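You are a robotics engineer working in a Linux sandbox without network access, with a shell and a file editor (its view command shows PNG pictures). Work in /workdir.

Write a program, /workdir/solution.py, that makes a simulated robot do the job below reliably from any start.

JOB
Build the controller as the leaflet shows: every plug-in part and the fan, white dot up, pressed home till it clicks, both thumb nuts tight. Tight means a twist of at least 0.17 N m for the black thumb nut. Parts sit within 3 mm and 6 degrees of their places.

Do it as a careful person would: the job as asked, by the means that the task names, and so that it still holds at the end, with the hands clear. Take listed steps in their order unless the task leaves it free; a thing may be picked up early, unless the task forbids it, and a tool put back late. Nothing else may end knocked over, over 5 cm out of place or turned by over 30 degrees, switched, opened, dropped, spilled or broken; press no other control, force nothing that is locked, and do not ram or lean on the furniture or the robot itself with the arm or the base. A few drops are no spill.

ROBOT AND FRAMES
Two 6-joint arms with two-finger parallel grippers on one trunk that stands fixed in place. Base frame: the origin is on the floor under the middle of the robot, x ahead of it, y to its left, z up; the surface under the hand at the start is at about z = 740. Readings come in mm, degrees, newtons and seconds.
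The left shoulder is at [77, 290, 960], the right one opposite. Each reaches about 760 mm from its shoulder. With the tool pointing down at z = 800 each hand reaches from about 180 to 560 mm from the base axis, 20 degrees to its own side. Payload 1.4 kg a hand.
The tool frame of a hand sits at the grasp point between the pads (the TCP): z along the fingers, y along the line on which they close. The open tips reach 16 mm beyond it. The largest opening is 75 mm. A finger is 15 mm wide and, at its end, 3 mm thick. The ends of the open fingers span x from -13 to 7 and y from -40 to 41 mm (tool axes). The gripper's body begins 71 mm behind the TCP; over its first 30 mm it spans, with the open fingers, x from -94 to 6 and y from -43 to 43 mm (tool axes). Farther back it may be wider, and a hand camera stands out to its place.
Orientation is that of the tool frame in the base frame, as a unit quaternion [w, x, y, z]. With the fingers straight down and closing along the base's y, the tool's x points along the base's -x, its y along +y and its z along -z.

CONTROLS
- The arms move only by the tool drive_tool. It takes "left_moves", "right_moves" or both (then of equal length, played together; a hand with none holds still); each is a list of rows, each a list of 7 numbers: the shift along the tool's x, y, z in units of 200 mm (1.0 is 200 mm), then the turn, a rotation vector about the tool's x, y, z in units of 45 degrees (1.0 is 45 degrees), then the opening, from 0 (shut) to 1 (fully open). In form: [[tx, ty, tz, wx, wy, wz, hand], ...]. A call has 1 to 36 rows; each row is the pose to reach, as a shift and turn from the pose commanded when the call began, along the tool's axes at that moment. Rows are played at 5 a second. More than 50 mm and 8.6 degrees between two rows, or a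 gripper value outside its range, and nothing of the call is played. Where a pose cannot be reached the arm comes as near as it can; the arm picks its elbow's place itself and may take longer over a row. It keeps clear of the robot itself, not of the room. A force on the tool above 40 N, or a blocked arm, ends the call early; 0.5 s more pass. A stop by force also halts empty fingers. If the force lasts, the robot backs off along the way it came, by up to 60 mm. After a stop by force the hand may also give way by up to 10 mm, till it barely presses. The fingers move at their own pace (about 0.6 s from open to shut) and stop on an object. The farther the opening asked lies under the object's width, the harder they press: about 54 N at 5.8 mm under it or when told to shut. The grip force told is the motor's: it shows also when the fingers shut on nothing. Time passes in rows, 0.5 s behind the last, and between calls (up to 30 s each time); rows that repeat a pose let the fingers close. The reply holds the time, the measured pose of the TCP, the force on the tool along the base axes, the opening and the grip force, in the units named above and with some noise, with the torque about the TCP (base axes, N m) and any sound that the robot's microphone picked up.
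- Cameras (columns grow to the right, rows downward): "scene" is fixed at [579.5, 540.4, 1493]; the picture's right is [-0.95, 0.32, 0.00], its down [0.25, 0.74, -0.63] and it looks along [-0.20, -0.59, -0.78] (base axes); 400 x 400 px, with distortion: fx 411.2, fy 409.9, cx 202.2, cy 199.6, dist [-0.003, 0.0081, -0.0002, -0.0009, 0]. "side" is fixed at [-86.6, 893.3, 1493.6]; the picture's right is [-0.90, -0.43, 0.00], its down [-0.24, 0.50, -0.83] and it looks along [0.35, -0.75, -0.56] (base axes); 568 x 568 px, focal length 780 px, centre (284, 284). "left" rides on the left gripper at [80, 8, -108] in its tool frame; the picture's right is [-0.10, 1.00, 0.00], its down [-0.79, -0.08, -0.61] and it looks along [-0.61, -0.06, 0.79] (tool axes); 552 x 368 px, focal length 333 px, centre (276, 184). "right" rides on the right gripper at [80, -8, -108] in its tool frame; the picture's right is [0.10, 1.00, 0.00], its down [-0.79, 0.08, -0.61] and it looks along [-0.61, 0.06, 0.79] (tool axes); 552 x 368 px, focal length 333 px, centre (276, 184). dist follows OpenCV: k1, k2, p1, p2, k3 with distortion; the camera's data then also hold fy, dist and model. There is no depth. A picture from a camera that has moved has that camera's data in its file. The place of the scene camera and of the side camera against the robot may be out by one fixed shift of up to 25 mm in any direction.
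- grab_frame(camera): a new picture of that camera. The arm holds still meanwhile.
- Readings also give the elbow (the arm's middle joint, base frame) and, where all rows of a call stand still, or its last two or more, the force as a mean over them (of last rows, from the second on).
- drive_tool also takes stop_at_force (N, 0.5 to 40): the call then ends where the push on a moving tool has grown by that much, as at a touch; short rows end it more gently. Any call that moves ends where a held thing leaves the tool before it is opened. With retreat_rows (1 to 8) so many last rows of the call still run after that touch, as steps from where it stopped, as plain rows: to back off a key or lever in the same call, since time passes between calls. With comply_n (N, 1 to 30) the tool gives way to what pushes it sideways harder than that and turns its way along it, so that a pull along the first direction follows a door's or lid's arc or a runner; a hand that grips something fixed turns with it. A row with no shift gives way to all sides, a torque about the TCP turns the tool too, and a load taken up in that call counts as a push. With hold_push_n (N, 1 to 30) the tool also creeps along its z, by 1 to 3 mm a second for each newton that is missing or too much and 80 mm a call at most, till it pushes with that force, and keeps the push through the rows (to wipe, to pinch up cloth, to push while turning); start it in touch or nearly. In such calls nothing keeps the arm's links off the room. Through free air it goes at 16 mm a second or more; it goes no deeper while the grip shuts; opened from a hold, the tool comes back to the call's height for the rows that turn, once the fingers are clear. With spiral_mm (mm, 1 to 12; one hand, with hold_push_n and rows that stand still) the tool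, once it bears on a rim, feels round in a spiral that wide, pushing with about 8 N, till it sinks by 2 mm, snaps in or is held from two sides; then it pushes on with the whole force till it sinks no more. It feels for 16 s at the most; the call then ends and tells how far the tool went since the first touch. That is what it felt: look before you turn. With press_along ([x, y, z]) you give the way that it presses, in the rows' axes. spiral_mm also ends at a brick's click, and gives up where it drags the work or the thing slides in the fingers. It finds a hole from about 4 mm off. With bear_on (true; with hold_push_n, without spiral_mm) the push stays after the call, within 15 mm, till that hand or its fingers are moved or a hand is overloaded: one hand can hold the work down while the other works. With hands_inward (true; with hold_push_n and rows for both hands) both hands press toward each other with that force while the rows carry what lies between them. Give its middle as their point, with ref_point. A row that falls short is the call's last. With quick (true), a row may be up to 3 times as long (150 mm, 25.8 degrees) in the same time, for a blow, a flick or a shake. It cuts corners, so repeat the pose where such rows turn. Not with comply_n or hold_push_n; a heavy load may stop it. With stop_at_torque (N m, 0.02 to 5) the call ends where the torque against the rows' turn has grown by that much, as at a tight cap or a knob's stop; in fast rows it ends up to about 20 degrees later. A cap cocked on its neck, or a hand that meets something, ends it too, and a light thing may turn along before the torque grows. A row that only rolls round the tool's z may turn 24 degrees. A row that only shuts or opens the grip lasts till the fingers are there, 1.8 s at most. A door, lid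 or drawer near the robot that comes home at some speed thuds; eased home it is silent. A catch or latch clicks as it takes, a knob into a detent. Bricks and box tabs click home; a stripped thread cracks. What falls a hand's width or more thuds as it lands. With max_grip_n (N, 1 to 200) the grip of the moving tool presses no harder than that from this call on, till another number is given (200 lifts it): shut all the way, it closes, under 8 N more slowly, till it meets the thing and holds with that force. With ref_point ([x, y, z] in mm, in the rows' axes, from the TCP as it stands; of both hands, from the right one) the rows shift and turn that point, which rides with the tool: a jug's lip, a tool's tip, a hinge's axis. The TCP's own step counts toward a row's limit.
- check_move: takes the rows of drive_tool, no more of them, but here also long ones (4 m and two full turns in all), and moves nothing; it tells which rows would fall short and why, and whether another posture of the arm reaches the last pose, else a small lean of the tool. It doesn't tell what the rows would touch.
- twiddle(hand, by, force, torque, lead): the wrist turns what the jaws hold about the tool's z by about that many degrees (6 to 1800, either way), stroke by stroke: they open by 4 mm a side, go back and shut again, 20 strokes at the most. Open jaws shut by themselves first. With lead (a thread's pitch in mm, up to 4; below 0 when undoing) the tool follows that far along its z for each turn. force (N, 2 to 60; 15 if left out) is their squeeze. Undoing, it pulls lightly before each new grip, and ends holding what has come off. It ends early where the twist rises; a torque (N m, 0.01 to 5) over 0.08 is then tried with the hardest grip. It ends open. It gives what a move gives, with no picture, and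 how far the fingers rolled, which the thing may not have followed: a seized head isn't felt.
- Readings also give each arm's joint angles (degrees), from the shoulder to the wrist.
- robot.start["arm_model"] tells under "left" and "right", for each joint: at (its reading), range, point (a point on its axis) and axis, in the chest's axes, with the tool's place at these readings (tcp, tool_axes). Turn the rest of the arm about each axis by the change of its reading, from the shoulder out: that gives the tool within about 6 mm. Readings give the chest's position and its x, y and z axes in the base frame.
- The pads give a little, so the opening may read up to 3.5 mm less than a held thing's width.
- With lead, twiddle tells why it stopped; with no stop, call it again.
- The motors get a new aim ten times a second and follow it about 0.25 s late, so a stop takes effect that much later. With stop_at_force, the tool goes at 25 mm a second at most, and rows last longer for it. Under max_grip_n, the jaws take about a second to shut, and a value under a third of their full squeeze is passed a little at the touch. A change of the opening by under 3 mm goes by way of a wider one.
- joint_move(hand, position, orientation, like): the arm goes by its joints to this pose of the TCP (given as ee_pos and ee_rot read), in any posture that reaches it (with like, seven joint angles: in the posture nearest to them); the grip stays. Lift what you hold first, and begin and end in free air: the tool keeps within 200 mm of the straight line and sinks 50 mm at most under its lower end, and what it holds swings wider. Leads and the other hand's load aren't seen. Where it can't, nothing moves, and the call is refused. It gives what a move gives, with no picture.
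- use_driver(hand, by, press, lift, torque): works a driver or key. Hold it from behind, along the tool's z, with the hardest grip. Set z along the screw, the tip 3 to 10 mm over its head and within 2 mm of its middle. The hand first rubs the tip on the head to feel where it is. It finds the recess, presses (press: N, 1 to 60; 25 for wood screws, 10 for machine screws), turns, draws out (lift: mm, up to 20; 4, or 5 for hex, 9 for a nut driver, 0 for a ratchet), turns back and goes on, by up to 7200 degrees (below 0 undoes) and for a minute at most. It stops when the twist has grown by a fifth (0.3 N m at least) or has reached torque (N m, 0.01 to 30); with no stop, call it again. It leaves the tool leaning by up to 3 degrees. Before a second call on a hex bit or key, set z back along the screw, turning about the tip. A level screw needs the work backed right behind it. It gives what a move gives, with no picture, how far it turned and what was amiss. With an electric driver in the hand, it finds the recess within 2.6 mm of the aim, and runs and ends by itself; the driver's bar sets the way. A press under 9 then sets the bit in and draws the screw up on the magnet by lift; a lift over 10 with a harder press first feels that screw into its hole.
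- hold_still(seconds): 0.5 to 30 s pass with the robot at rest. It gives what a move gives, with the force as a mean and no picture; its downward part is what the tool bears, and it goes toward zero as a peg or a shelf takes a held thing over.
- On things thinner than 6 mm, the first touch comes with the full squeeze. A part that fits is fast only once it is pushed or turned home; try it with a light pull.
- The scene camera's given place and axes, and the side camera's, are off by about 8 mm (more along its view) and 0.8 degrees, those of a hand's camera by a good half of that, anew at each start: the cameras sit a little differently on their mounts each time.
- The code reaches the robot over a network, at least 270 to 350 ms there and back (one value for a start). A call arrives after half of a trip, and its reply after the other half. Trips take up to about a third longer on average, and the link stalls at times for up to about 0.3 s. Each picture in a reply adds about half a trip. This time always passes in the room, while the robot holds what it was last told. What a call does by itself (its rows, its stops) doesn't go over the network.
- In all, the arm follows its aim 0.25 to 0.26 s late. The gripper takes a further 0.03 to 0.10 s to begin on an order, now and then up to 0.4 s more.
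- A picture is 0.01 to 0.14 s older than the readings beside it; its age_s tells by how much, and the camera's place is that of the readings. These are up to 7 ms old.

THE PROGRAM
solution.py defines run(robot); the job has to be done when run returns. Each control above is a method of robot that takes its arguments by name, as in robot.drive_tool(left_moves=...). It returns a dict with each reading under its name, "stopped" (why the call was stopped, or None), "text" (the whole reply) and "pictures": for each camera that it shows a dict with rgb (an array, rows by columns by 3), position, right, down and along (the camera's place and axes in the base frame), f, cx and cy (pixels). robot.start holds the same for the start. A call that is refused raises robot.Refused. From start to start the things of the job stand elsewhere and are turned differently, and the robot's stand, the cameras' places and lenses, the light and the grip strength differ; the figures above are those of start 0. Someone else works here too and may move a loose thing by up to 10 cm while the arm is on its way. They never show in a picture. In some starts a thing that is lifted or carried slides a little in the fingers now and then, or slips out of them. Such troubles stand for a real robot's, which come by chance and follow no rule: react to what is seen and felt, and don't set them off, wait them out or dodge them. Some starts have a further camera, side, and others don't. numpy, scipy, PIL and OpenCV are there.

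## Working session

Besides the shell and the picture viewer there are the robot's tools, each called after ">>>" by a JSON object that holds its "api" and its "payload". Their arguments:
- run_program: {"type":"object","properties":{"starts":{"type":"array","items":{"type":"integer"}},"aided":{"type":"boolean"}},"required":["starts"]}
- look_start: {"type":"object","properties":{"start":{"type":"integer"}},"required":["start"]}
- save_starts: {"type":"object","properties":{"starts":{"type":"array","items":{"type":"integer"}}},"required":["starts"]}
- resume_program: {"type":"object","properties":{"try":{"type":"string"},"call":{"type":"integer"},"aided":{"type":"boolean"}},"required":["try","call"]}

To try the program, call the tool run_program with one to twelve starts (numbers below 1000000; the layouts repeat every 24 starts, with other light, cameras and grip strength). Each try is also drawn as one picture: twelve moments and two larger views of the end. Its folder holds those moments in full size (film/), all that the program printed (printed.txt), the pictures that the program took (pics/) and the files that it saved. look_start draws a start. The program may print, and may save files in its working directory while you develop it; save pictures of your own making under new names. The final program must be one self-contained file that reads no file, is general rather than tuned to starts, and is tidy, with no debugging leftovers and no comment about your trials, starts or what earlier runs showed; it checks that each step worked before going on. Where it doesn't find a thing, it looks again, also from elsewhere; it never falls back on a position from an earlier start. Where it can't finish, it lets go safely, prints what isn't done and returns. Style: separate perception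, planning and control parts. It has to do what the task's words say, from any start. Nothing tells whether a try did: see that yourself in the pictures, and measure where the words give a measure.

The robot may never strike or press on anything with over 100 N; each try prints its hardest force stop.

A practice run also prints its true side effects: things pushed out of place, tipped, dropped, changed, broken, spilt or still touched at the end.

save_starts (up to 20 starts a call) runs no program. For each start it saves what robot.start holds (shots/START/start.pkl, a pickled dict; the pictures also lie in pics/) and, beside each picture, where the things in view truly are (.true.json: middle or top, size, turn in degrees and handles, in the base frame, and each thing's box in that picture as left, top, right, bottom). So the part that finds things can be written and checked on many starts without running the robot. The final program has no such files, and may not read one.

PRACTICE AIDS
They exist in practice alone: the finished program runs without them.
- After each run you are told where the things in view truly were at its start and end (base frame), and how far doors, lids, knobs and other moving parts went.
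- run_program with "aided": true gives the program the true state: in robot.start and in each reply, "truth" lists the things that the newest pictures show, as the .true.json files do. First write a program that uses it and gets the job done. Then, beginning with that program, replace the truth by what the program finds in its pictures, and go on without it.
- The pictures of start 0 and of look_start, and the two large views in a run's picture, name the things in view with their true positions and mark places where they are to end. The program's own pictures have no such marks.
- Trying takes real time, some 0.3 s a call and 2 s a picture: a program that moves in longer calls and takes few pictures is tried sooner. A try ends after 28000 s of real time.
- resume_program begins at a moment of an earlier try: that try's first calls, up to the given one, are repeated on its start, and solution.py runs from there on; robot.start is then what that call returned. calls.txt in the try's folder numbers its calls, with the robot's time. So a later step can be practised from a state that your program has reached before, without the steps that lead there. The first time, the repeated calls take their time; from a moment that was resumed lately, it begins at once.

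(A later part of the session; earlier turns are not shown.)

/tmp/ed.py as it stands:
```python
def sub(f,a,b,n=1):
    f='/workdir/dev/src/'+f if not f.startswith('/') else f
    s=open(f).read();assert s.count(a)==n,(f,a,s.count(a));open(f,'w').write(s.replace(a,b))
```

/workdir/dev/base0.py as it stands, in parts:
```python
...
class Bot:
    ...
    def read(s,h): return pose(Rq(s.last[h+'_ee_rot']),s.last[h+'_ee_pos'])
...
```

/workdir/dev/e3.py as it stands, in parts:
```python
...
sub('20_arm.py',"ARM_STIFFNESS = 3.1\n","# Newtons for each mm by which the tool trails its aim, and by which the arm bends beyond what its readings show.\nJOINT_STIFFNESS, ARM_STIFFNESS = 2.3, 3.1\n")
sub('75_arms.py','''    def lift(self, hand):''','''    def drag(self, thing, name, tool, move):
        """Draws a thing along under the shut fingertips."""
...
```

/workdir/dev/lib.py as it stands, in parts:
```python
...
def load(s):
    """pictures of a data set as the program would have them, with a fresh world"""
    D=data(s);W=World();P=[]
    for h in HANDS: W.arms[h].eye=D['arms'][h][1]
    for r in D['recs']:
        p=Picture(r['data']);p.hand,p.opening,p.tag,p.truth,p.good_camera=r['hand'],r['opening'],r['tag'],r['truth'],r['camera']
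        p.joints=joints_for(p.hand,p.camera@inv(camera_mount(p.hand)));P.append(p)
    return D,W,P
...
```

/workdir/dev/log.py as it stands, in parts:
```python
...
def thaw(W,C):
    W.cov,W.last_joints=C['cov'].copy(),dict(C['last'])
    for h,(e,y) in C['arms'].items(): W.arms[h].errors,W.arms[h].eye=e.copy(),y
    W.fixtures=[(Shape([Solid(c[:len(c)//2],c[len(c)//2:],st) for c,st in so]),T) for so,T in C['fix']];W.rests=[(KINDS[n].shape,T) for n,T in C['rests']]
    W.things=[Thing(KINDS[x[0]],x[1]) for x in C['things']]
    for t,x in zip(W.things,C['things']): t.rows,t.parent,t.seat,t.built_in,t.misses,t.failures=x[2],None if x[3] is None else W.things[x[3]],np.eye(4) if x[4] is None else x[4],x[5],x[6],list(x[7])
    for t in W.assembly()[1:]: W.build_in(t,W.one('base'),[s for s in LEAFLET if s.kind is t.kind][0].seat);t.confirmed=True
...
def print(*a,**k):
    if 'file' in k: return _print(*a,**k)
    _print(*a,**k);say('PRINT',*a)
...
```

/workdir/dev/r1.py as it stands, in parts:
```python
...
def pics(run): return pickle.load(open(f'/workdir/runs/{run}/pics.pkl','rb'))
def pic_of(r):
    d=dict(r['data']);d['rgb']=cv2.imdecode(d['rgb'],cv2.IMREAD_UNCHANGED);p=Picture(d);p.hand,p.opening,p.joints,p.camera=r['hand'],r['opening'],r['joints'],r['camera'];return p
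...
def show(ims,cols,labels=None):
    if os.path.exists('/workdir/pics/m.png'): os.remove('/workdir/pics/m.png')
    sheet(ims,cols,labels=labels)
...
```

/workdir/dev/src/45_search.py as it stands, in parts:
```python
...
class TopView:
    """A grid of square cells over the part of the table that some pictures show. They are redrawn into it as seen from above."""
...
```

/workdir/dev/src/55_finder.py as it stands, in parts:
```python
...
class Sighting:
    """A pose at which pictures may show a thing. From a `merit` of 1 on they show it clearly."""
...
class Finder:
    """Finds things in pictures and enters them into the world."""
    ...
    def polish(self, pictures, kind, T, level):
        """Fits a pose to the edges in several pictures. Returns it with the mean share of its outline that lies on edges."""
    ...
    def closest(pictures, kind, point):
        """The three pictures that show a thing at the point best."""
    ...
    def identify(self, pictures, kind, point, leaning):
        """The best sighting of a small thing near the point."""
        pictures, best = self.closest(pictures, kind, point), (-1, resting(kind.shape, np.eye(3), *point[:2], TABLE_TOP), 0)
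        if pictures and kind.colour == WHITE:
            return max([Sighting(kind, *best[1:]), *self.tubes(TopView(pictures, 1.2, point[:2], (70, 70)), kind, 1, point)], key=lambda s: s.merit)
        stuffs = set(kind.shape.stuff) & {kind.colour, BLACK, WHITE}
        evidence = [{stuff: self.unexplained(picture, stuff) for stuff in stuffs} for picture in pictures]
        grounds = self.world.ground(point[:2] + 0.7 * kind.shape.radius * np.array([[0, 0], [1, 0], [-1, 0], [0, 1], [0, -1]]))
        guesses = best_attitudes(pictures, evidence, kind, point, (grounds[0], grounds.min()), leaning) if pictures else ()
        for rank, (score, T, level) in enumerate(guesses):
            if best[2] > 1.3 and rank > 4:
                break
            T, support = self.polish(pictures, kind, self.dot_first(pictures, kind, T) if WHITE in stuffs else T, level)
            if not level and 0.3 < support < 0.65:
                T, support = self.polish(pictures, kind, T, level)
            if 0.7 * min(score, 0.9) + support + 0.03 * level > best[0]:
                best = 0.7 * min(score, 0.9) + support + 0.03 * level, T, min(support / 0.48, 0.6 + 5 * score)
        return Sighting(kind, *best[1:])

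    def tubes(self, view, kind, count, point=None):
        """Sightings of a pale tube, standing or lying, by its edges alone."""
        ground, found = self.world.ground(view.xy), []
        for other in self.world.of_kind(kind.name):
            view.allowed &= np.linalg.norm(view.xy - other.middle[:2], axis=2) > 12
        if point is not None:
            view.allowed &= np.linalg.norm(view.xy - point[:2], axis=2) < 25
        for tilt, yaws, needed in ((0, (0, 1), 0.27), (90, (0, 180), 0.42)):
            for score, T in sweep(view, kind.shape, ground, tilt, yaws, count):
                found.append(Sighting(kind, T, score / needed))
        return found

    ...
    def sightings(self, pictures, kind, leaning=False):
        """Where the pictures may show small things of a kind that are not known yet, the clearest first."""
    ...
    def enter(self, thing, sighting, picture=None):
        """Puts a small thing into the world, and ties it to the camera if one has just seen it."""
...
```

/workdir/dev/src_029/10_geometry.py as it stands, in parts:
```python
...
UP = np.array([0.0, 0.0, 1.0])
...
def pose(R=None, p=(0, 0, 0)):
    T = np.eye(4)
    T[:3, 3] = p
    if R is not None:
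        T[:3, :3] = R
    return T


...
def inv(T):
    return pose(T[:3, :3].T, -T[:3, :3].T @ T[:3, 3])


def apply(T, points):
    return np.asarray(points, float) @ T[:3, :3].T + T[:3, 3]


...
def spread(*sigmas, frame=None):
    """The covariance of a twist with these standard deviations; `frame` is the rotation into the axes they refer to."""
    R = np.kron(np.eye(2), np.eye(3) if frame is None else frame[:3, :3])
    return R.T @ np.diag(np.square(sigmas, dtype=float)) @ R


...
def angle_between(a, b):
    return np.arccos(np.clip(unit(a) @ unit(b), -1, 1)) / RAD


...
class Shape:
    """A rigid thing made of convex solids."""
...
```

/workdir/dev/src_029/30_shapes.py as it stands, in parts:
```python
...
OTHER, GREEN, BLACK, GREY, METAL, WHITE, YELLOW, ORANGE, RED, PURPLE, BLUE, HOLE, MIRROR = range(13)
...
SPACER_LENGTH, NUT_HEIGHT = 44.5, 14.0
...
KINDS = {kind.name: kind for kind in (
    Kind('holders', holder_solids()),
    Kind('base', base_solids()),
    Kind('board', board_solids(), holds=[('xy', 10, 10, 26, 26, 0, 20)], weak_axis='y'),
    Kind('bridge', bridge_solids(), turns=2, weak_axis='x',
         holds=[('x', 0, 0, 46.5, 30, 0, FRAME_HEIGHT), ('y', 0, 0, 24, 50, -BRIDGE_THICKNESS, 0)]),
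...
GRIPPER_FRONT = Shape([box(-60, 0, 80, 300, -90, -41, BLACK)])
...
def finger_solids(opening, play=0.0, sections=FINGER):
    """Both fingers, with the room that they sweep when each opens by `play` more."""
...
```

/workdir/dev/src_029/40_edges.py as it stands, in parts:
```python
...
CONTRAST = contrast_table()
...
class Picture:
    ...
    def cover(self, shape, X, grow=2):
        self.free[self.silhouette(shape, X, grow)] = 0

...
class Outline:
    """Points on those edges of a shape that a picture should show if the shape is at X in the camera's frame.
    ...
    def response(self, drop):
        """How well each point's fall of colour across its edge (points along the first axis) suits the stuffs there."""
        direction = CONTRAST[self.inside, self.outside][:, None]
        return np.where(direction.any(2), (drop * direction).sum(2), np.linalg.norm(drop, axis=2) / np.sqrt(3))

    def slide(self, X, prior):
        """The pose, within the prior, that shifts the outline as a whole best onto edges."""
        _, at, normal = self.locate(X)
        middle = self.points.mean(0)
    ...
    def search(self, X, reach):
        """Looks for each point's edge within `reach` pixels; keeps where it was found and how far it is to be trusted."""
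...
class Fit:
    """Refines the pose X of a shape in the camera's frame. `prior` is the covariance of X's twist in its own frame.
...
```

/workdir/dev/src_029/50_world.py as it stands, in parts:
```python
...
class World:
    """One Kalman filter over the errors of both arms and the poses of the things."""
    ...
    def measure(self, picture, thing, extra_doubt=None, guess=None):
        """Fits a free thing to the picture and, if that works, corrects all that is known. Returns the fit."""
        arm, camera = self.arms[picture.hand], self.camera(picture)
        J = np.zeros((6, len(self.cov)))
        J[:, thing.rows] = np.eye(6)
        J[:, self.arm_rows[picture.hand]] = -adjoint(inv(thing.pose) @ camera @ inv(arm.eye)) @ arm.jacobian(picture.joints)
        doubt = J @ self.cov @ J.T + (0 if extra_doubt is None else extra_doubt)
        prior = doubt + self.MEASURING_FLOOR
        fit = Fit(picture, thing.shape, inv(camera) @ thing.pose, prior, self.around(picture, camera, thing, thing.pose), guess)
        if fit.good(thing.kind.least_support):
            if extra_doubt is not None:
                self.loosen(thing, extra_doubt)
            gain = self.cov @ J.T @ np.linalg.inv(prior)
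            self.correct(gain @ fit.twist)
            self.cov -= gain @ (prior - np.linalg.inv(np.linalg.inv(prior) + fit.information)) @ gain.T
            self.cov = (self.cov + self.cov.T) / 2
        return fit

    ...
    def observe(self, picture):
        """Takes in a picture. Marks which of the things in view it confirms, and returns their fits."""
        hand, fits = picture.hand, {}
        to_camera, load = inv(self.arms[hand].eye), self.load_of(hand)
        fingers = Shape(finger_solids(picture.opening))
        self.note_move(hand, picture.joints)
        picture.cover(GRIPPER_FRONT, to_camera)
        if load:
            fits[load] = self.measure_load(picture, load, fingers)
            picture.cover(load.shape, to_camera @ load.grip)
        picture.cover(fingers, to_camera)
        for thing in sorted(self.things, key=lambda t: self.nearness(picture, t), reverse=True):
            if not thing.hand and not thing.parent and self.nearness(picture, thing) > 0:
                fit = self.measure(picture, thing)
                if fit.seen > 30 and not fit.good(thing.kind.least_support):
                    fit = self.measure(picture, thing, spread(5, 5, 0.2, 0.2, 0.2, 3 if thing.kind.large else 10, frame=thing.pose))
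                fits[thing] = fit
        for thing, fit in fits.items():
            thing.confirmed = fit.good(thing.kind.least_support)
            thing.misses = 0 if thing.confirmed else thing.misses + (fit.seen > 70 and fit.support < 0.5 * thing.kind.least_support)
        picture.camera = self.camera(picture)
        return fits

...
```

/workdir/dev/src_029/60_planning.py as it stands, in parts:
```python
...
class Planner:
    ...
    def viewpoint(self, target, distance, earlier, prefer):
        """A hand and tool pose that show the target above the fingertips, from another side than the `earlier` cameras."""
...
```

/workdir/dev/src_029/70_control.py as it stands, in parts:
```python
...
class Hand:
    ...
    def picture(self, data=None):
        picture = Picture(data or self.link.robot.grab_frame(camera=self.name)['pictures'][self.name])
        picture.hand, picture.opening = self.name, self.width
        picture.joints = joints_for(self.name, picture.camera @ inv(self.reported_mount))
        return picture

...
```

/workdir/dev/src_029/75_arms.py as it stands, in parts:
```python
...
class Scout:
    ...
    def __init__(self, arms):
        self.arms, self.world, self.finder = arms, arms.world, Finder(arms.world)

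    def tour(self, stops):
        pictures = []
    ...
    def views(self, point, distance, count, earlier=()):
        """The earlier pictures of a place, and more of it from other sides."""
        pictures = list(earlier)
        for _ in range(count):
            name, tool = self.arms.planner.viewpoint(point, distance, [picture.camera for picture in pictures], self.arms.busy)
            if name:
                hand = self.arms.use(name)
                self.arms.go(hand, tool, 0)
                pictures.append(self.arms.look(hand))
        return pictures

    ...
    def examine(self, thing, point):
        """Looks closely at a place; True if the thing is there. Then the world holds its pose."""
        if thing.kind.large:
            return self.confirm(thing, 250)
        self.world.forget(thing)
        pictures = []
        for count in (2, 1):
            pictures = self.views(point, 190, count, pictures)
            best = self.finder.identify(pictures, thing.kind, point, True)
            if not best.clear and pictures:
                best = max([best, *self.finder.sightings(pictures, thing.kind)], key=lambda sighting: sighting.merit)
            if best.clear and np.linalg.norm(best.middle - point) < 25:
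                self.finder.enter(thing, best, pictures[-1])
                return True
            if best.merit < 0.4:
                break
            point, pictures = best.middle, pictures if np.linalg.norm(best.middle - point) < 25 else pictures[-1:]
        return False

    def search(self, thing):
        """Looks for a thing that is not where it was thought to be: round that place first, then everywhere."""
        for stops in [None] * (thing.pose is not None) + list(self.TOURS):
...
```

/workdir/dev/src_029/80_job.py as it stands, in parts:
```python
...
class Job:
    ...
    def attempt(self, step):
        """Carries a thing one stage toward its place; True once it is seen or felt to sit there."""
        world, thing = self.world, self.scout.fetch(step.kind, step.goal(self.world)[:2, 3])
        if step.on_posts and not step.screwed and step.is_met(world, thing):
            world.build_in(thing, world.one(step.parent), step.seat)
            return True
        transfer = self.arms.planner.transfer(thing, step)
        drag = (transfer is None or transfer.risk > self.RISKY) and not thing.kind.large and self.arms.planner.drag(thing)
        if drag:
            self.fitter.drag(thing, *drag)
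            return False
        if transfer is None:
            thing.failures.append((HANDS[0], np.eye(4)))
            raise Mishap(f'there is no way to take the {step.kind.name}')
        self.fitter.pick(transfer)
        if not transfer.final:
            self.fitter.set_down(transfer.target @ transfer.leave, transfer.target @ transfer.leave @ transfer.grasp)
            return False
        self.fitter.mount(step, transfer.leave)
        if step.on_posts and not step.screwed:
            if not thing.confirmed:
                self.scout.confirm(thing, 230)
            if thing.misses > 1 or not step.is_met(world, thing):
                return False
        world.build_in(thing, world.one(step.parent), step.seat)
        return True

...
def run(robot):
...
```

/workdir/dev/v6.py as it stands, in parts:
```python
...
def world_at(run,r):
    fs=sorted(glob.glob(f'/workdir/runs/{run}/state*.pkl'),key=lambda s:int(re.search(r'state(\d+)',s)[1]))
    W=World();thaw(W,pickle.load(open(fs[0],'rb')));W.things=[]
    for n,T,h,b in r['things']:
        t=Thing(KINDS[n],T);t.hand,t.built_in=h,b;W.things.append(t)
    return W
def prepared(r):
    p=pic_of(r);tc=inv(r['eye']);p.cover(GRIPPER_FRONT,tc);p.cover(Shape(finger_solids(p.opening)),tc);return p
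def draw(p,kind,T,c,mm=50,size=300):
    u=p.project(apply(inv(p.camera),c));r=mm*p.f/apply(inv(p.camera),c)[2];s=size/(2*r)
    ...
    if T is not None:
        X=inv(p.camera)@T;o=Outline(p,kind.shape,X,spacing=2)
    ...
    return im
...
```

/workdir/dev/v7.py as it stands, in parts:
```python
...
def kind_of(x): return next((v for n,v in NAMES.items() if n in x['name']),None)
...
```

```bash
cd /workdir/dev; python3 - <<'E'
from ed import sub
sub('55_finder.py','''            if 0.7 * min(score, 0.9) + support + 0.03 * level > best[0]:
                best = 0.7 * min(score, 0.9) + support + 0.03 * level, T, min(support / 0.48, 0.6 + 5 * score)
''','''            worth = 0.7 * min(score, 0.9) + support + 0.03 * level * (1 + (T[2, 2] > 0.9))
            if worth > best[0]:
                best = worth, T, min(support / 0.48, 0.6 + 5 * score)
''')
sub('75_arms.py','''        self.arms, self.world, self.finder = arms, arms.world, Finder(arms.world)
''','''        self.arms, self.world, self.finder = arms, arms.world, Finder(arms.world)
        self.fruitless = []
''')
sub('75_arms.py','''        """The earlier pictures of a place, and more of it from other sides."""
        pictures = list(earlier)
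        for _ in range(count):
            name, tool = self.arms.planner.viewpoint(point, distance, [picture.camera for picture in pictures], self.arms.busy)
''','''        """The earlier pictures of a place, and more of it from other sides than these and the last fruitless ones."""
        pictures = list(earlier)
        for _ in range(count):
            cameras = [picture.camera for picture in pictures + self.fruitless[-3:]]
            name, tool = self.arms.planner.viewpoint(point, distance, cameras, self.arms.busy)
''')
sub('75_arms.py','''                self.finder.enter(thing, best, pictures[-1])
                return True
            if best.merit < 0.4:
                break
            point, pictures = best.middle, pictures if np.linalg.norm(best.middle - point) < 25 else pictures[-1:]
        return False
''','''                self.finder.enter(thing, best, pictures[-1])
                self.fruitless.clear()
                return True
            if best.merit < 0.4:
                break
            point, pictures = best.middle, pictures if np.linalg.norm(best.middle - point) < 25 else pictures[-1:]
        self.fruitless += pictures[:2]
        return False
''')
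E
cd /workdir/runs; grep -B7 -A3 "PRINT Trying" 029_start92/log.txt 029_start93/log.txt 029_start95/log.txt | cut -d/ -f2- | cut -c9-230; for s in 029_*; do echo $s $(grep -c "push4" $s/log.txt) $(grep -c push25 $s/log.txt) $(grep -c SEARCH $s/log.txt) $(grep -c "^== " $s/log.txt); done
```

```text
== driver c157 t294 cpu45
   look#37 c159 l rel76 hol91 
   look#38 c161 l hol88 rel81 
   identify driver [649. 241. 758.] -> [650. 240. 757.] merit 1.61 tilt 1
  enter driver [649. 241. 758.] m1.61  [err [-13.7   7.   -0.6] y-0 t0/0]
  pick c161 left final=True w18.3 at[642. 246. 777.] lean30 q[  3.  67.  49.  33.  75. -19.] grasp[-8.8  0.  28.2] open8 risk1.8
   look#39 c163 l hol90 dri73 rel81 
PRINT Trying again: the hand did not get round the driver.
== driver c171 t315 cpu48
   look#40 c173 l hol88 rel76 
   look#41 c175 l hol90 rel84 

== spacer c296 t514 cpu63
   look#68 c298 l hol95 spa54 
   look#69 c300 l hol97 bas69 boa86 
   identify spacer [445. 174. 771.] -> [437. 188. 772.] merit 2.25 tilt 0
  enter spacer [438. 188. 772.] m2.25  [err [-12.5   5.4   0.5] y0 t0/0]
  pick c300 left final=True w14.0 at[438. 194. 793.] lean35 q[  7.  35. 105.  32.  53. -76.] grasp[-5.2  0.  43.5] open8 risk1.6
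   look#70 c302 l hol89 bas78 boa58 bri0 spa33/12 spa40 
PRINT Trying again: the hand did not get round the spacer.
== spacer c311 t537 cpu67
   look#71 c313 l hol94 
   look#72 c315 l hol93 bas84 boa85/10 

== spacer c358 t640 cpu93
   look#81 c360 l hol94 
   look#82 c362 l bas92 boa78 
   identify spacer [333. 131. 763.] -> [335. 133. 762.] merit 1.61 tilt 0
  enter spacer [335. 133. 762.] m1.61  [err [-12.8   5.3   0.2] y0 t0/0]
  pick c362 left final=True w14.0 at[336. 136. 786.] lean15 q[ 30.  23. 122.  27.  73. -69.] grasp[-2.3  0.  45.7] open8 risk1.4
   look#83 c364 l boa88 bas77 spa37/13 nut0 
PRINT Trying again: the hand did not get round the spacer.
== spacer c370 t661 cpu97
   look#84 c372 l hol94 
   look#85 c374 l bas82 boa72 

   look#37 c151 l  
   identify driver [383. 207. 749.] -> [383. 206. 749.] merit 1.74 tilt 180
  enter driver [384. 207. 748.] m1.74  [err [-8.2  1.1 -2.1] y1 t179/180]
  pick c151 left final=False w16.0 at[388. 217. 767.] lean40 q[-7. 55. 94. 51. 56. 56.] grasp[-10.8   0.   -9. ] open8 risk3.5 to[410. 380. 748.] tilt90
   look#38 c153 l hol95 dri81 ter94 ter78 
   close w20.6
   close w20.4
PRINT Trying again: the fingers missed the driver.
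== driver c168 t335 cpu51
   look#39 c170 l hol95 ter87 rel80 ter92 
   look#40 c172 l  

== processor c82 t170 cpu37
   look#23 c84 l bas76 boa87 bri75 nut73 
   look#24 c86 l boa89 bas99 bri88 nut86 
   identify processor [329.  48. 751.] -> [328.  50. 750.] merit 1.55 tilt 1
  enter processor [328.  49. 749.] m1.55  [err [ 1.3 -5.8 -0.2] y-1 t0/0]
  pick c86 left final=True w17.6 at[325.  48. 769.] lean20 q[ 46.  34. 110.  32. 110.  73.] grasp[-3.3  0.  28.7] open8 risk1.4
   look#25 c88 l boa68 bas88 pro1 hol94 dri79 spa41 ter73 dri83 fus80 
PRINT Trying again: the processor is no longer there.
== processor c89 t187 cpu40
   look#26 c91 l bas78 boa88 bri71 nut73 
   look#27 c93 l boa93 bas99 bri88 nut78 
029_start84 32 10 0 17
029_start85 35 9 3 19
029_start86 27 9 0 15
029_start87 20 10 2 22
029_start88 23 10 0 16
029_start89 39 10 0 16
029_start90 41 11 1 21
029_start91 35 10 6 21
029_start92 23 9 0 23
029_start93 31 11 0 19
029_start94 33 11 0 16
029_start95 21 9 0 17
```

```bash
cd /workdir/runs; sed -n '/== driver c157/,/== driver c2[0-9][0-9]/p' 029_start92/log.txt | cut -c1-200 | head -30; sed -n '/== spacer c296/,/== bridge/p' 029_start92/log.txt | cut -c1-200 | head -90; sed -n '163,171p;302,311p;364,370p' 029_start92/calls.txt; head -3 029_start92/log.txt
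```

```text
== driver c157 t294 cpu45
   look#37 c159 l rel76 hol91 
   look#38 c161 l hol88 rel81 
   identify driver [649. 241. 758.] -> [650. 240. 757.] merit 1.61 tilt 1
  enter driver [649. 241. 758.] m1.61  [err [-13.7   7.   -0.6] y-0 t0/0]
  pick c161 left final=True w18.3 at[642. 246. 777.] lean30 q[  3.  67.  49.  33.  75. -19.] grasp[-8.8  0.  28.2] open8 risk1.8
   look#39 c163 l hol90 dri73 rel81 
PRINT Trying again: the hand did not get round the driver.
== driver c171 t315 cpu48
   look#40 c173 l hol88 rel76 
   look#41 c175 l hol90 rel84 
   identify driver [650. 241. 758.] -> [650. 240. 757.] merit 1.63 tilt 1
  enter driver [649. 241. 759.] m1.63  [err [-13.7   6.9  -0.5] y0 t0/0]
  pick c175 left final=True w18.3 at[642. 245. 777.] lean30 q[  3.  67.  49.  33.  75. -19.] grasp[-8.8  0.  28.2] open8 risk3.3
   look#42 c177 l hol90 dri73 rel79 
   close w16.8
   shut w16.8 off [-0.9 -0.1 -1.7]  [err [-13.4   6.8  -0.7] y0 t0/0]
   look#43 c189 l *dri64 boa83 bas90 bri86 nut86  [err [-10.7   4.7   0.4] y0 t0/2]
   look#44 c193 l *dri52 boa77 bas85 bri84 nut80  [err [-10.8   5.5   0.4] y1 t0/2]
    push25 c196 [ 0.8 -1.7 -2.4] y-0.0 F[-2  2  4] Tz0.04 w16.8  5 (left hand): it sank and bears again, or is held from two sides [0.1, 0.4, -4.9] heard: snap
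   look#45 c200 l boa88 bas89 bri86 dri83 nut77 nut80 
   left at [ 0.2  0.2 -0.3 -0.2  0.2  0.1] True  [err [-11.8   4.5  -0.5] y-0 t1/2]
== fuse c200 t353 cpu51
   look#46 c202 l spa34 ter92 
   look#47 c204 l hol94 spa19 ter81 
   identify fuse [346. 290. 750.] -> [346. 289. 749.] merit 1.69 tilt 0
  enter fuse [346. 289. 750.] m1.69  [err [-14.    4.4  -0.3] y1 t0/0]
  pick c204 left final=True w6.0 at[342. 285. 767.] lean20 q[  5.  18. 139.   7. 104.  54.] grasp[-5.6  0.  27. ] open8 risk1.2
   look#48 c206 l hol92 fus85 ter80 
   close w5.0
== spacer c296 t514 cpu63
   look#68 c298 l hol95 spa54 
   look#69 c300 l hol97 bas69 boa86 
   identify spacer [445. 174. 771.] -> [437. 188. 772.] merit 2.25 tilt 0
  enter spacer [438. 188. 772.] m2.25  [err [-12.5   5.4   0.5] y0 t0/0]
  pick c300 left final=True w14.0 at[438. 194. 793.] lean35 q[  7.  35. 105.  32.  53. -76.] grasp[-5.2  0.  43.5] open8 risk1.6
   look#70 c302 l hol89 bas78 boa58 bri0 spa33/12 spa40 
PRINT Trying again: the hand did not get round the spacer.
== spacer c311 t537 cpu67
   look#71 c313 l hol94 
   look#72 c315 l hol93 bas84 boa85/10 
   identify spacer [514. 179. 771.] -> [513. 178. 772.] merit 2.25 tilt 0
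  enter spacer [513. 179. 772.] m2.25  [err [-13.2   6.1   0.5] y0 t0/0]
  pick c315 left final=True w14.0 at[508. 177. 793.] lean35 q[ 21.  39.  99.  14. 115.  51.] grasp[-5.2  0.  43.5] open8 risk1.5
   look#73 c317 l hol87 spa59 
   close w12.0
   shut w12.0 off [ 0.1 -0.4 -0.1]  [err [-12.8   5.5  -0.1] y0 t0/0]
   look#74 c326 l *spa17 bri94 fan92 nut88 nut83  [err [-10.7   4.6   2. ] y0 t0/0]
    push4 c329 [ 0.8 -0.1 39.7]  F[0 0 0] Tz0.0 w12.0  
    push4 c330 [ 1.4 -0.5  0. ]  F[-2  3  9] Tz0.02 w12.0  
    push5 c331 [ 1.4 -0.1  0.6]  F[0 0 5] Tz0.0 w12.0  
   look#75 c335 l bri92 spa44 nut80 
   left at [-0.4 -0.2 -1.6  0.4 -0.3 -0. ] True  [err [-11.5   5.   -1.4] y0 t0/0]
== spacer c335 t581 cpu71
   look#76 c337 l hol97 bas87 
   look#77 c339 l hol93 boa83 bas91 
   identify spacer [451. 178. 772.] -> [451. 178. 762.] merit 0.00 tilt 0
   look#78 c341 l bas83 hol94 
   identify spacer [398. 187. 756.] -> [396. 187. 756.] merit 1.14 tilt 90
  enter spacer [398. 187. 755.] m1.14  [err [-12.    4.    0.2] y0 t91/90]
  pick c341 left final=False w14.0 at[379. 204. 768.] lean40 q[ 10.  20. 147. -26.  69. -19.] grasp[12.7  0.  47.9] open8 risk4.0 to[330. 130. 740.] tilt0
   look#79 c343 l hol91 bas84 boa85 bri70 spa64 fan91 nut0 
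   close w12.0
   shut w12.0 off [-0.1  1.5 -0.3]  [err [-12.    4.1  -0. ] y0 t90/90]
   look#80 c352 l *spa64  [err [-14.3   4.    2.1] y0 t1/0]
    push4 c355 [ -59.  -121.2  -27.2]  F[-1  0  3] Tz0.0 w12.0  
== spacer c358 t640 cpu93
   look#81 c360 l hol94 
   look#82 c362 l bas92 boa78 
   identify spacer [333. 131. 763.] -> [335. 133. 762.] merit 1.61 tilt 0
  enter spacer [335. 133. 762.] m1.61  [err [-12.8   5.3   0.2] y0 t0/0]
  pick c362 left final=True w14.0 at[336. 136. 786.] lean15 q[ 30.  23. 122.  27.  73. -69.] grasp[-2.3  0.  45.7] open8 risk1.4
   look#83 c364 l boa88 bas77 spa37/13 nut0 
PRINT Trying again: the hand did not get round the spacer.
== spacer c370 t661 cpu97
   look#84 c372 l hol94 
   look#85 c374 l bas82 boa72 
   identify spacer [346. 118. 762.] -> [338. 119. 747.] merit 1.03 tilt 90
  enter spacer [338. 121. 746.] m1.03  [err [-13.    4.7   0.5] y0 t89/90]
  pick c374 left final=False w14.0 at[329. 145. 759.] lean40 q[ 19.  20. 148. -20.  59. -36.] grasp[12.7  0.  47.9] open8 risk3.8 to[330. 130. 740.] tilt0
   look#86 c376 l bas83 boa79 spa44 bri0 fan0 nut0 
   close w12.0
   shut w12.0 off [-1.2  1.1 -0.4]  [err [-12.9   4.7   0.7] y0 t90/90]
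   look#87 c387 l *spa59  [err [-14.7   3.5   4.4] y0 t0/179]
    push4 c390 [ -59.8 -121.7  -25.5]  F[-1  0  5] Tz0.03 w12.0  
== spacer c393 t717 cpu120
   look#88 c395 l hol95 
   look#89 c397 l bas90 boa83 
   identify spacer [333. 132. 764.] -> [336. 134. 762.] merit 1.64 tilt 0
  enter spacer [336. 135. 762.] m1.64  [err [-12.9   5.    0.2] y0 t0/180]
  pick c397 left final=True w14.0 at[334. 134. 786.] lean15 q[ 31.  22. 124.  22. 102.  66.] grasp[-2.3  0.  45.7] open8 risk1.4
   look#90 c399 l bas92 boa83 spa73/9 hol97 
   close w12.7
   shut w12.7 off [ 0.2 -0.5 -0. ]  [err [-12.7   3.9  -0.2] y0 t0/180]
   look#91 c410 l *spa61 bas90 boa94  [err [-12.6   5.8   0.7] y0 t1/180]
   look#92 c413 l *spa56 bas85 boa93  [err [-12.3   5.2   0.5] y0 t0/180]
    push4 c416 [ 0.4 -1.1 30.7]  F[-1  0  1] Tz0.03 w12.5  
    push4 c417 [-0.  -0.9 -1. ]  F[ 1 -1  7] Tz-0.01 w12.5  
    push5 c418 [ 0.3 -1.  -0.8]  F[1 0 6] Tz-0.01 w12.5  
   look#93 c422 l bas91 boa94 spa78 
   left at [-0.3  0.3 -0.1  0.4 -0.1 -0. ] True  [err [-12.8   4.9   0.2] y0 t0/180]
== bridge c422 t771 cpu126
163 305.1 s grab_frame
164 306.7 s drive_tool
165 307.8 s drive_tool
166 308.8 s drive_tool
167 310.1 s drive_tool
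168 311.3 s drive_tool
169 312.4 s drive_tool
170 313.5 s drive_tool
171 314.8 s drive_tool
302 526.4 s grab_frame
303 528.4 s drive_tool
304 529.5 s drive_tool
305 530.5 s drive_tool
306 531.5 s drive_tool
307 532.8 s drive_tool
308 534.1 s drive_tool
309 535.1 s drive_tool
310 536.2 s drive_tool
311 537.2 s drive_tool
364 653.6 s grab_frame
365 655.3 s drive_tool
366 656.4 s drive_tool
367 657.6 s drive_tool
368 658.9 s drive_tool
369 659.9 s drive_tool
370 661.0 s drive_tool
eye left [-4.4   2.43 -2.88 -0.12 -0.02 -0.08]
eye right [-4.49 -1.17 -5.66 -0.17  0.06  0.13]
   look#0 c3 l  
```

```bash
cd /workdir/dev; cat > v10.py <<'E'
from v7 import *
P=pics('029_start92');k=KINDS['spacer'];ims=[]
for i in (69,70,73,82,83,90):
    r=P[i];p=prepared(r);sp=[T for n,T,h,b in r['things'] if n=='spacer' and not b]
    if i in(69,82): sp=[T for n,T,h,b in P[i+1]['things'] if n=='spacer' and not b]
    tool=r['camera']@inv(r['eye']);T=min(sp,key=lambda T:np.linalg.norm(T[:3,3]-tool[:3,3]));c=apply(T,k.shape.middle)
    print(i,c.round(1),[np.round(x['centre'],1) for x in r['truth'] if 'spacer' in x['name']]);ims+=[draw(p,k,None,c,45,260),draw(p,k,T,c,45,260)]
show(ims,4)
E
timeout 100 python3 v10.py
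```

```text
69 [451.1 178.  771.8] [array([450., 183., 771.]), array([526., 173., 771.])]
70 [451.1 178.  771.8] [array([450., 183., 771.]), array([526., 173., 771.])]
73 [513.2 178.5 770.9] [array([410., 183., 755.]), array([526., 173., 771.])]
82 [345.9 118.4 762.3] [array([348., 128., 762.]), array([ 468., -115.,  789.])]
83 [345.9 118.4 762.3] [array([348., 128., 762.]), array([ 468., -115.,  789.])]
90 [336.3 133.9 761.8] [array([349., 130., 762.]), array([ 468., -115.,  789.])]
```

View /workdir/pics/m.png

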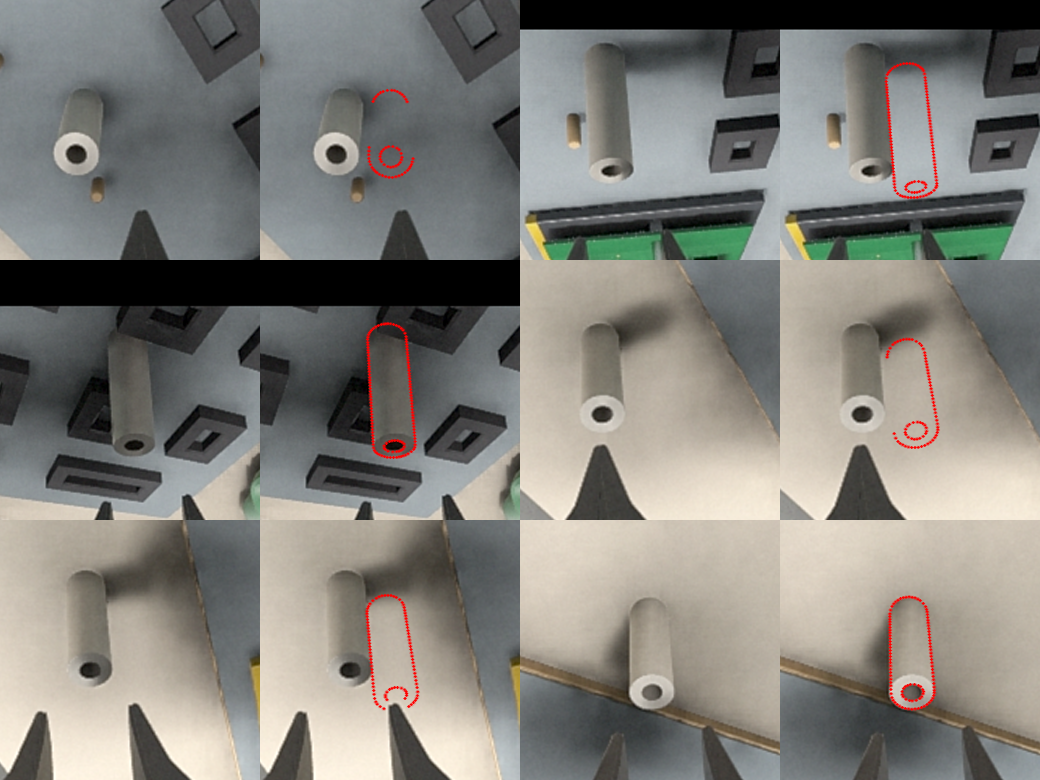

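```bash
cd /workdir/dev; cat > v11.py <<'E'
from v7 import *
import multiprocessing as mp
old=Outline.response
def make(g):
    def response(self,drop):
        r=old(self,drop);e=((self.inside==WHITE)&(self.outside==OTHER))[:,None]
        return np.where(e,np.maximum(r,g*np.linalg.norm(drop,axis=2)/np.sqrt(3)),r)
    return response
def job(run):
    P=pics(run.split('/')[-1]);out=[]
    for i,r in enumerate(P):
        for n,T,h,b in r['things']:
            if n not in('spacer','bridge'): continue
            k=KINDS[n];X=inv(r['camera'])@T;m=apply(X,k.shape.middle)
            if not(60<m[2]<(230 if n=='spacer' else 260)) or abs(m[0])>.6*m[2] or abs(m[1])>.45*m[2]: continue
            if n=='spacer' and b: continue
            p=pic_of(r);tc=inv(r['eye']);fi=Shape(finger_solids(p.opening));p.cover(GRIPPER_FRONT,tc)
            oth=[(KINDS[a].shape,inv(r['camera'])@U) for a,U,hh,bb in r['things'] if U is not T and not hh and np.linalg.norm(U[:3,3]-T[:3,3])<170]
            if h: oth=[(fi,tc)]
            else: p.cover(fi,tc)
            pr=spread(1.2,1.2,1,.7,.7,.01 if k.round else .7);row=[n,bool(h),run[-11:],i]
            for f in (old,make(.6),make(1)):
                Outline.response=f;fit=Fit(p,k.shape,X,pr,oth);row+=[fit.support,np.linalg.norm(apply(fit.pose,k.shape.middle)-m)]
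            if fit.seen>60: out.append(row)
    return out
if __name__=='__main__':
    with mp.Pool(2) as p: R=sum(p.map(job,sorted(glob.glob('/workdir/runs/02[69]_start*'))),[])
    pickle.dump(R,open('v11.pkl','wb'))
    for n in('spacer','bridge'):
        for h in(False,True):
            A=np.array([r[4:] for r in R if r[0]==n and r[1]==h]);print(n,h,len(A))
            for j in range(3): print('   support pct',np.percentile(A[:,2*j],[5,10,25,50,75]),'moved',np.percentile(A[:,2*j+1],[50,75,90]))
E
OMP_NUM_THREADS=1 OPENBLAS_NUM_THREADS=1 timeout 550 python3 v11.py
```

```text
spacer False 341
   support pct [0.16 0.26 0.35 0.47 0.65] moved [0.15 0.27 0.64]
   support pct [0.35 0.48 0.74 0.83 0.87] moved [0.18 0.32 0.78]
   support pct [0.35 0.5  0.8  0.86 0.9 ] moved [0.19 0.33 0.81]
spacer True 193
   support pct [0.13 0.15 0.23 0.53 0.62] moved [0.21 0.59 1.45]
   support pct [0.62 0.67 0.7  0.73 0.8 ] moved [0.41 0.65 1.35]
   support pct [0.64 0.67 0.7  0.74 0.81] moved [0.44 0.76 1.37]
bridge False 298
   support pct [0.42 0.44 0.52 0.62 0.84] moved [0.33 0.54 1.26]
   support pct [0.45 0.5  0.55 0.64 0.86] moved [0.33 0.54 1.25]
   support pct [0.46 0.51 0.56 0.65 0.86] moved [0.34 0.54 1.22]
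bridge True 33
   support pct [0.52 0.55 0.55 0.59 0.62] moved [0.11 0.22 0.36]
   support pct [0.66 0.67 0.7  0.76 0.78] moved [0.17 0.29 0.5 ]
   support pct [0.68 0.69 0.71 0.77 0.79] moved [0.18 0.3  0.66]
```

```bash
cd /workdir/dev; grep -n "WHITE\|MIRROR" src/*.py | cut -c1-170
```

```text
src/30_shapes.py:5:OTHER, GREEN, BLACK, GREY, METAL, WHITE, YELLOW, ORANGE, RED, PURPLE, BLUE, HOLE, MIRROR = range(13)
src/30_shapes.py:24:    solids = [box(0, 0, 203.5, 111.6, -BOARD_THICKNESS, 0, GREEN), box(10, 10, 26, 26, 0, 20, MIRROR)]
src/30_shapes.py:38:    solids = [box(0, 0, 204, 50, -BRIDGE_THICKNESS, 0, WHITE), dot(0, 0, 33.8, 0, OTHER)]
src/30_shapes.py:39:    return solids + [dot(x, 0, 7, 0, HOLE) for x, _ in POSTS] + walls(0, 0, 46.5, 46.5, 2.8, 0, FRAME_HEIGHT, WHITE, 0.8)
src/30_shapes.py:70:        self.least_support = 0.33 if colour == WHITE else 0.5
src/30_shapes.py:89:    Kind('spacer', [rod(0, 0, 14, 0, SPACER_LENGTH, WHITE, 20), *bore(7, SPACER_LENGTH)],
src/30_shapes.py:90:         2, 24, [('y', 0, 0, 2, 14, 20, SPACER_LENGTH)], WHITE),
src/30_shapes.py:93:    Kind('fan', [box(0, 0, 39.4, 39.4, 0, 19.5, BLACK), dot(0, 0, 16.8, 19.5, WHITE)], 1, 4, [('y', 0, 0, 24, 39.6, 0, 19.5)], BLACK))}
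src/30_shapes.py:99:CARD, STAND = (Shape([Solid(*[[(x, y, z) for x, z in ((0, 0), (139.4, 262.2), (back, bottom))] for y in (-210, 210)], WHITE)])
src/30_shapes.py:105:SPACER_BERTH = Shape([rod(0, 0, 28, 0, SPACER_LENGTH + 5, WHITE, 12)])
src/40_edges.py:7:LIGHTNESS = {BLACK: 0, HOLE: 0, GREY: 1, OTHER: 2, WHITE: 3}
src/40_edges.py:14:    table = np.zeros((MIRROR + 1, MIRROR + 1, 3))
src/40_edges.py:15:    for inside, outside in itertools.permutations(range(MIRROR), 2):
src/40_edges.py:118:        good &= (stuff_m != MIRROR) & (stuff_p != MIRROR)
src/45_search.py:24:            like = np.minimum(-dark if stuff == WHITE else dark, (0.45 - saturation) / 0.15)
src/55_finder.py:99:        alike = (BLACK, HOLE, GREY, METAL, MIRROR) if stuff == BLACK else (stuff,)
src/55_finder.py:148:        if pictures and kind.colour == WHITE:
src/55_finder.py:150:        stuffs = set(kind.shape.stuff) & {kind.colour, BLACK, WHITE}
src/55_finder.py:157:            T, support = self.polish(pictures, kind, self.dot_first(pictures, kind, T) if WHITE in stuffs else T, level)
src/55_finder.py:189:        view, count = TopView(pictures, 1.5 if kind.colour == WHITE else 2.5), kind.count - len(self.world.of_kind(kind.name)) + 2
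src/55_finder.py:191:        if kind.colour == WHITE:
src/75_arms.py:158:        for thing in [thing for thing in world.things if thing.misses > 1 and thing.kind.colour not in (None, WHITE) and thing.kind is not kind]:
src/75_arms.py:337:            if trial == 0 and self.thing.kind.colour == WHITE and not beside:
```

```bash
cd /workdir/dev; python3 - <<'E'
from ed import sub
sub('30_shapes.py','OTHER, GREEN, BLACK, GREY, METAL, WHITE, YELLOW, ORANGE, RED, PURPLE, BLUE, HOLE, MIRROR = range(13)','OTHER, GREEN, BLACK, GREY, METAL, WHITE, IVORY, YELLOW, ORANGE, RED, PURPLE, BLUE, HOLE, MIRROR = range(14)')
sub('30_shapes.py','''        self.least_support = 0.33 if colour == WHITE else 0.5
''','')
sub('30_shapes.py','SPACER_LENGTH, WHITE, 20)','SPACER_LENGTH, IVORY, 20)')
sub('30_shapes.py','20, SPACER_LENGTH)], WHITE)','20, SPACER_LENGTH)], IVORY)')
sub('30_shapes.py','SPACER_LENGTH + 5, WHITE, 12)','SPACER_LENGTH + 5, IVORY, 12)')
sub('40_edges.py','OTHER: 2, WHITE: 3}','OTHER: 2, WHITE: 3, IVORY: 3}')
sub('40_edges.py','''        """How well each point's fall of colour across its edge (points along the first axis) suits the stuffs there."""
        direction = CONTRAST[self.inside, self.outside][:, None]
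        return np.where(direction.any(2), (drop * direction).sum(2), np.linalg.norm(drop, axis=2) / np.sqrt(3))
''','''        """How well each point's fall of colour across its edge (points along the first axis) suits the stuffs there.

        The shaded side of a spacer may be darker than the table."""
        direction = CONTRAST[self.inside, self.outside][:, None]
        signed = direction.any(2) & ((self.inside != IVORY) | (self.outside != OTHER))[:, None]
        return np.where(signed, (drop * direction).sum(2), np.linalg.norm(drop, axis=2) / np.sqrt(3))
''')
sub('55_finder.py','if pictures and kind.colour == WHITE:','if pictures and kind.colour == IVORY:')
sub('55_finder.py','1.5 if kind.colour == WHITE else 2.5','1.5 if kind.colour == IVORY else 2.5')
sub('55_finder.py','''        if kind.colour == WHITE:
            found''','''        if kind.colour == IVORY:
            found''')
sub('75_arms.py','thing.kind.colour not in (None, WHITE) and','not thing.kind.large and')
sub('75_arms.py','self.thing.kind.colour == WHITE and','self.thing.kind.colour == IVORY and')
import re
s=open('src/50_world.py').read()
s=s.replace('fit.good(thing.kind.least_support)','fit.good()').replace('fit.support < 0.5 * thing.kind.least_support','fit.support < 0.25')
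open('src/50_world.py','w').write(s)
E
grep -n least_support src/*.py; cat > v12.py <<'E'
# spacer identification cases
from v7 import *
def collect():
    cases=[]
    for run in sorted(glob.glob('/workdir/runs/02[2469]_start*')):
        name=run.split('/')[-1];P=pics(name);L=open(run+'/log.txt').read().splitlines()
        for i,l in enumerate(L):
            m=re.match(r'\s+identify (\w+) \[(.*?)\] -> .* merit (\S+)',l)
            if not m or m[1]!='spacer' or not('look#' in L[i-1] and 'look#' in L[i-2]): continue
            ks=[int(re.search(r'look#(\d+)',L[j])[1]) for j in (i-2,i-1)];pt=np.array(m[2].split(),float)
            tr=[x for k in ks for x in P[k]['truth'] or [] if kind_of(x)==m[1] and np.linalg.norm(np.array(x['centre'])-pt)<32]
            x=min(tr,key=lambda x:np.linalg.norm(np.array(x['centre'])-pt)) if tr else None
            cases.append(dict(run=name,ks=ks,kind=m[1],pt=pt,truth=x,recs=[P[k] for k in ks],merit=float(m[3])))
    return cases
def one(c):
    W=world_at(c['run'],c['recs'][1]);k=KINDS['spacer'];F=Finder(W);ps=[prepared(r) for r in c['recs']]
    S=F.tubes(TopView(ps,1.2,c['pt'][:2],(70,70)),k,1,c['pt']);x=c['truth']
    return (c['run'][1:3]+'_'+c['run'][9:],c['ks'][1],None if x is None else round(x['tilt'])%180,[(round(angle_between(s.pose[:3,2],UP)),round(float(s.merit),2),round(float(F.polish(ps,k,s.pose,True)[1]),2)) for s in S])
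if __name__=='__main__':
    import multiprocessing as mp
    with mp.Pool(2) as p: R=p.map(one,collect(),4)
    print(len(R))
    good=[r for r in R if r[2]==0 and r[3] and r[3][0][0]==0 and r[3][0][1]>1.3 and r[3][0][2]>.6 and all(o[1]<r[3][0][1] and o[2]<r[3][0][2] for o in r[3][1:])]
    print(len(good),np.percentile([r[3][0][2] for r in good],[0,10,50]),np.percentile([r[3][1][2] for r in good if len(r[3])>1],[50,90,100]))
    for r in R:
        if r not in good: print(r)
E
OMP_NUM_THREADS=1 OPENBLAS_NUM_THREADS=1 timeout 550 python3 v12.py
```

```text
125
82 [0.74 0.79 0.86] [0.3  0.39 0.56]
('22_48', 82, 0, [(0, 1.0, 0.83)])
('22_52', 145, 0, [(0, 1.04, 0.75)])
('22_54', 78, 0, [(0, 1.26, 0.67)])
('22_58', 123, 0, [(0, 1.16, 0.72)])
('24_60', 79, 0, [(0, 0.94, 0.85), (90, 0.14, 0.29)])
('24_61', 71, 0, [(0, 1.28, 0.87)])
('24_62', 13, None, [(90, 0.09, 0.67)])
('24_62', 15, 0, [(0, 0.79, 0.72)])
('24_62', 73, 0, [(0, 1.21, 0.71)])
('24_65', 13, 0, [(0, 1.09, 0.87)])
('24_65', 73, None, [(0, 1.95, 0.76), (90, 0.31, 0.1)])
('24_65', 75, 0, [(0, 1.23, 0.86), (90, 0.06, 0.25)])
('24_68', 86, None, [(90, 0.03, 0.33)])
('24_68', 92, 90, [(0, 0.31, 0.13), (90, 1.27, 0.92)])
('24_69', 92, 0, [(0, 1.3, 0.9)])
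('24_70', 71, 0, [(0, 1.03, 0.81), (90, 0.02, 0.33)])
('26_76', 73, 0, [(0, 0.95, 0.86)])
('26_76', 76, None, [(90, 0.46, 0.5)])
('26_76', 83, 0, [(0, 0.79, 0.84)])
('26_77', 69, 0, [(0, 0.98, 0.87)])
('26_78', 71, 0, [(0, 1.01, 0.88)])
('26_78', 74, 0, [(0, 1.16, 0.7)])
('26_82', 117, 0, [(0, 0.97, 0.83)])
('29_84', 70, 0, [(0, 1.07, 0.73)])
('29_84', 76, 0, [(0, 0.75, 0.77)])
('29_85', 70, 0, [(0, 0.7, 0.83), (90, 0.06, 0.17)])
('29_85', 86, 0, [(0, 0.64, 0.84), (90, 0.01, 0.19)])
('29_87', 91, 0, [(0, 0.32, 0.13), (90, 0.35, 0.06)])
('29_87', 94, 90, [(0, 0.15, 0.23), (90, 1.05, 0.8)])
('29_87', 96, 90, [(0, 0.45, 0.14), (90, 0.52, 0.83)])
('29_87', 101, 0, [(0, 1.27, 0.68)])
('29_87', 107, 90, [(0, 0.03, 0.13), (90, 1.38, 0.85)])
('29_87', 109, 90, [(0, 0.11, 0.16), (90, 1.36, 0.83)])
('29_87', 113, 0, [(0, 1.21, 0.8)])
('29_88', 73, 0, [(0, 1.09, 0.76)])
('29_89', 13, None, [(90, 0.08, 0.19)])
('29_89', 16, 0, [(0, 1.28, 0.82)])
('29_89', 109, 0, [(0, 1.29, 0.82), (90, 0.02, 0.29)])
('29_90', 95, 0, [(0, 0.9, 0.81)])
('29_92', 77, None, [])
('29_92', 85, 90, [(90, 0.97, 0.82)])
('29_94', 71, 0, [(0, 1.13, 0.72)])
('29_95', 82, 0, [(0, 1.11, 0.87)])
```

```bash
cd /workdir/dev; python3 - <<'E'
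from ed import sub
sub('55_finder.py','''                found.append(Sighting(kind, T, score / needed))
''','''                pictures = self.closest(view.pictures, kind, apply(T, kind.shape.middle))
                fitted, support = self.polish(pictures, kind, T, True) if pictures else (T, 0)
                found.append(Sighting(kind, fitted if support > 0.6 else T, max(score / needed, min(support / 0.6, score / needed + 0.55))))
''')
E
cat > v13.py <<'E'
# spacers in the survey pictures
from v7 import *
def one(run):
    name=run.split('/')[-1];P=pics(name);W=world_at(name,P[11]);F=Finder(W);k=KINDS['spacer']
    f=min(glob.glob(run+'/state*.pkl'),key=lambda s:int(re.search(r'state(\d+)',s)[1]));C=pickle.load(open(f,'rb'));W=World();thaw(W,C);F=Finder(W)
    W.things=[t for t in W.things if t.kind is not k];ps=[]
    for r in P[:12]:
        p=prepared(r);W.observe(p);ps.append(p)
    T={tuple(np.round(x['centre'])) for r in P[:12] for x in r['truth'] or [] if 'spacer' in x['name']}
    return name[-2:],[(round(float(s.merit),2),round(angle_between(s.pose[:3,2],UP)),int(min(np.linalg.norm(s.middle-t) for t in T))) for s in F.sightings(ps,k)[:5]]
if __name__=='__main__':
    import multiprocessing as mp
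    with mp.Pool(2) as p:
        for r in p.imap(one,sorted(glob.glob('/workdir/runs/02[69]_start*'))): print(r)
E
OMP_NUM_THREADS=1 OPENBLAS_NUM_THREADS=1 timeout 550 python3 v13.py
```

```text
('72', [(2.12, 0, 9), (2.09, 0, 9), (1.12, 89, 388), (1.06, 90, 224), (0.85, 90, 276)])
('73', [(2.15, 1, 9), (2.07, 0, 9), (0.95, 88, 284), (0.8, 90, 430), (0.8, 0, 412)])
('74', [(2.09, 0, 12), (1.92, 0, 11), (1.05, 91, 255), (0.83, 90, 617), (0.76, 0, 392)])
('75', [(2.17, 0, 5), (1.94, 0, 5), (0.99, 90, 92), (0.61, 0, 413), (0.48, 90, 88)])
('76', [(1.46, 0, 10), (1.37, 0, 10), (1.03, 92, 297), (0.52, 0, 429), (0.51, 90, 442)])
('77', [(2.2, 0, 6), (1.84, 0, 5), (1.12, 87, 367), (0.71, 90, 392), (0.56, 0, 343)])
('78', [(1.6, 0, 3), (1.53, 0, 6), (1.14, 91, 412), (1.02, 89, 427), (0.47, 0, 220)])
('79', [(2.24, 0, 8), (1.96, 0, 8), (1.25, 88, 306), (0.73, 90, 135), (0.69, 0, 213)])
('80', [(2.09, 0, 8), (1.78, 0, 6), (1.21, 89, 367), (1.03, 93, 371), (0.83, 90, 290)])
('81', [(2.02, 0, 14), (1.84, 0, 10), (1.27, 88, 153), (0.96, 90, 575), (0.68, 90, 344)])
('82', [(2.26, 0, 13), (1.43, 0, 11), (1.21, 90, 112), (0.92, 90, 496), (0.82, 90, 480)])
('83', [(2.17, 0, 9), (1.58, 0, 11), (1.16, 91, 115), (1.04, 89, 189), (1.04, 0, 442)])
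('84', [(2.13, 0, 12), (2.07, 0, 11), (1.03, 90, 161), (1.02, 88, 212), (0.91, 90, 472)])
('85', [(2.2, 0, 8), (2.03, 0, 9), (0.87, 90, 304), (0.74, 90, 161), (0.73, 90, 321)])
('86', [(2.02, 0, 4), (1.15, 1, 4), (1.07, 91, 146), (1.03, 90, 224), (0.96, 90, 347)])
('87', [(2.23, 0, 7), (1.41, 0, 6), (1.22, 89, 277), (0.97, 90, 76), (0.67, 90, 312)])
('88', [(2.05, 0, 8), (1.94, 0, 7), (1.24, 88, 258), (1.1, 87, 389), (0.79, 0, 356)])
('89', [(1.48, 0, 11), (1.45, 0, 16), (1.07, 88, 309), (0.81, 90, 601), (0.58, 90, 83)])
('90', [(2.15, 0, 5), (1.98, 0, 6), (1.05, 90, 326), (0.95, 90, 288), (0.94, 90, 218)])
('91', [(2.28, 0, 6), (2.19, 0, 5), (1.16, 89, 334), (1.11, 91, 151), (1.03, 93, 21)])
('92', [(2.21, 0, 14), (2.14, 0, 14), (1.13, 90, 84), (1.12, 90, 225), (0.62, 90, 201)])
('93', [(1.99, 0, 10), (1.96, 0, 9), (1.27, 91, 291), (1.22, 89, 431), (0.32, 0, 362)])
('94', [(2.09, 0, 14), (1.46, 0, 17), (1.02, 92, 178), (0.79, 90, 420), (0.66, 90, 155)])
('95', [(2.2, 0, 8), (1.57, 0, 9), (1.23, 90, 243), (0.97, 90, 62), (0.83, 90, 355)])
```

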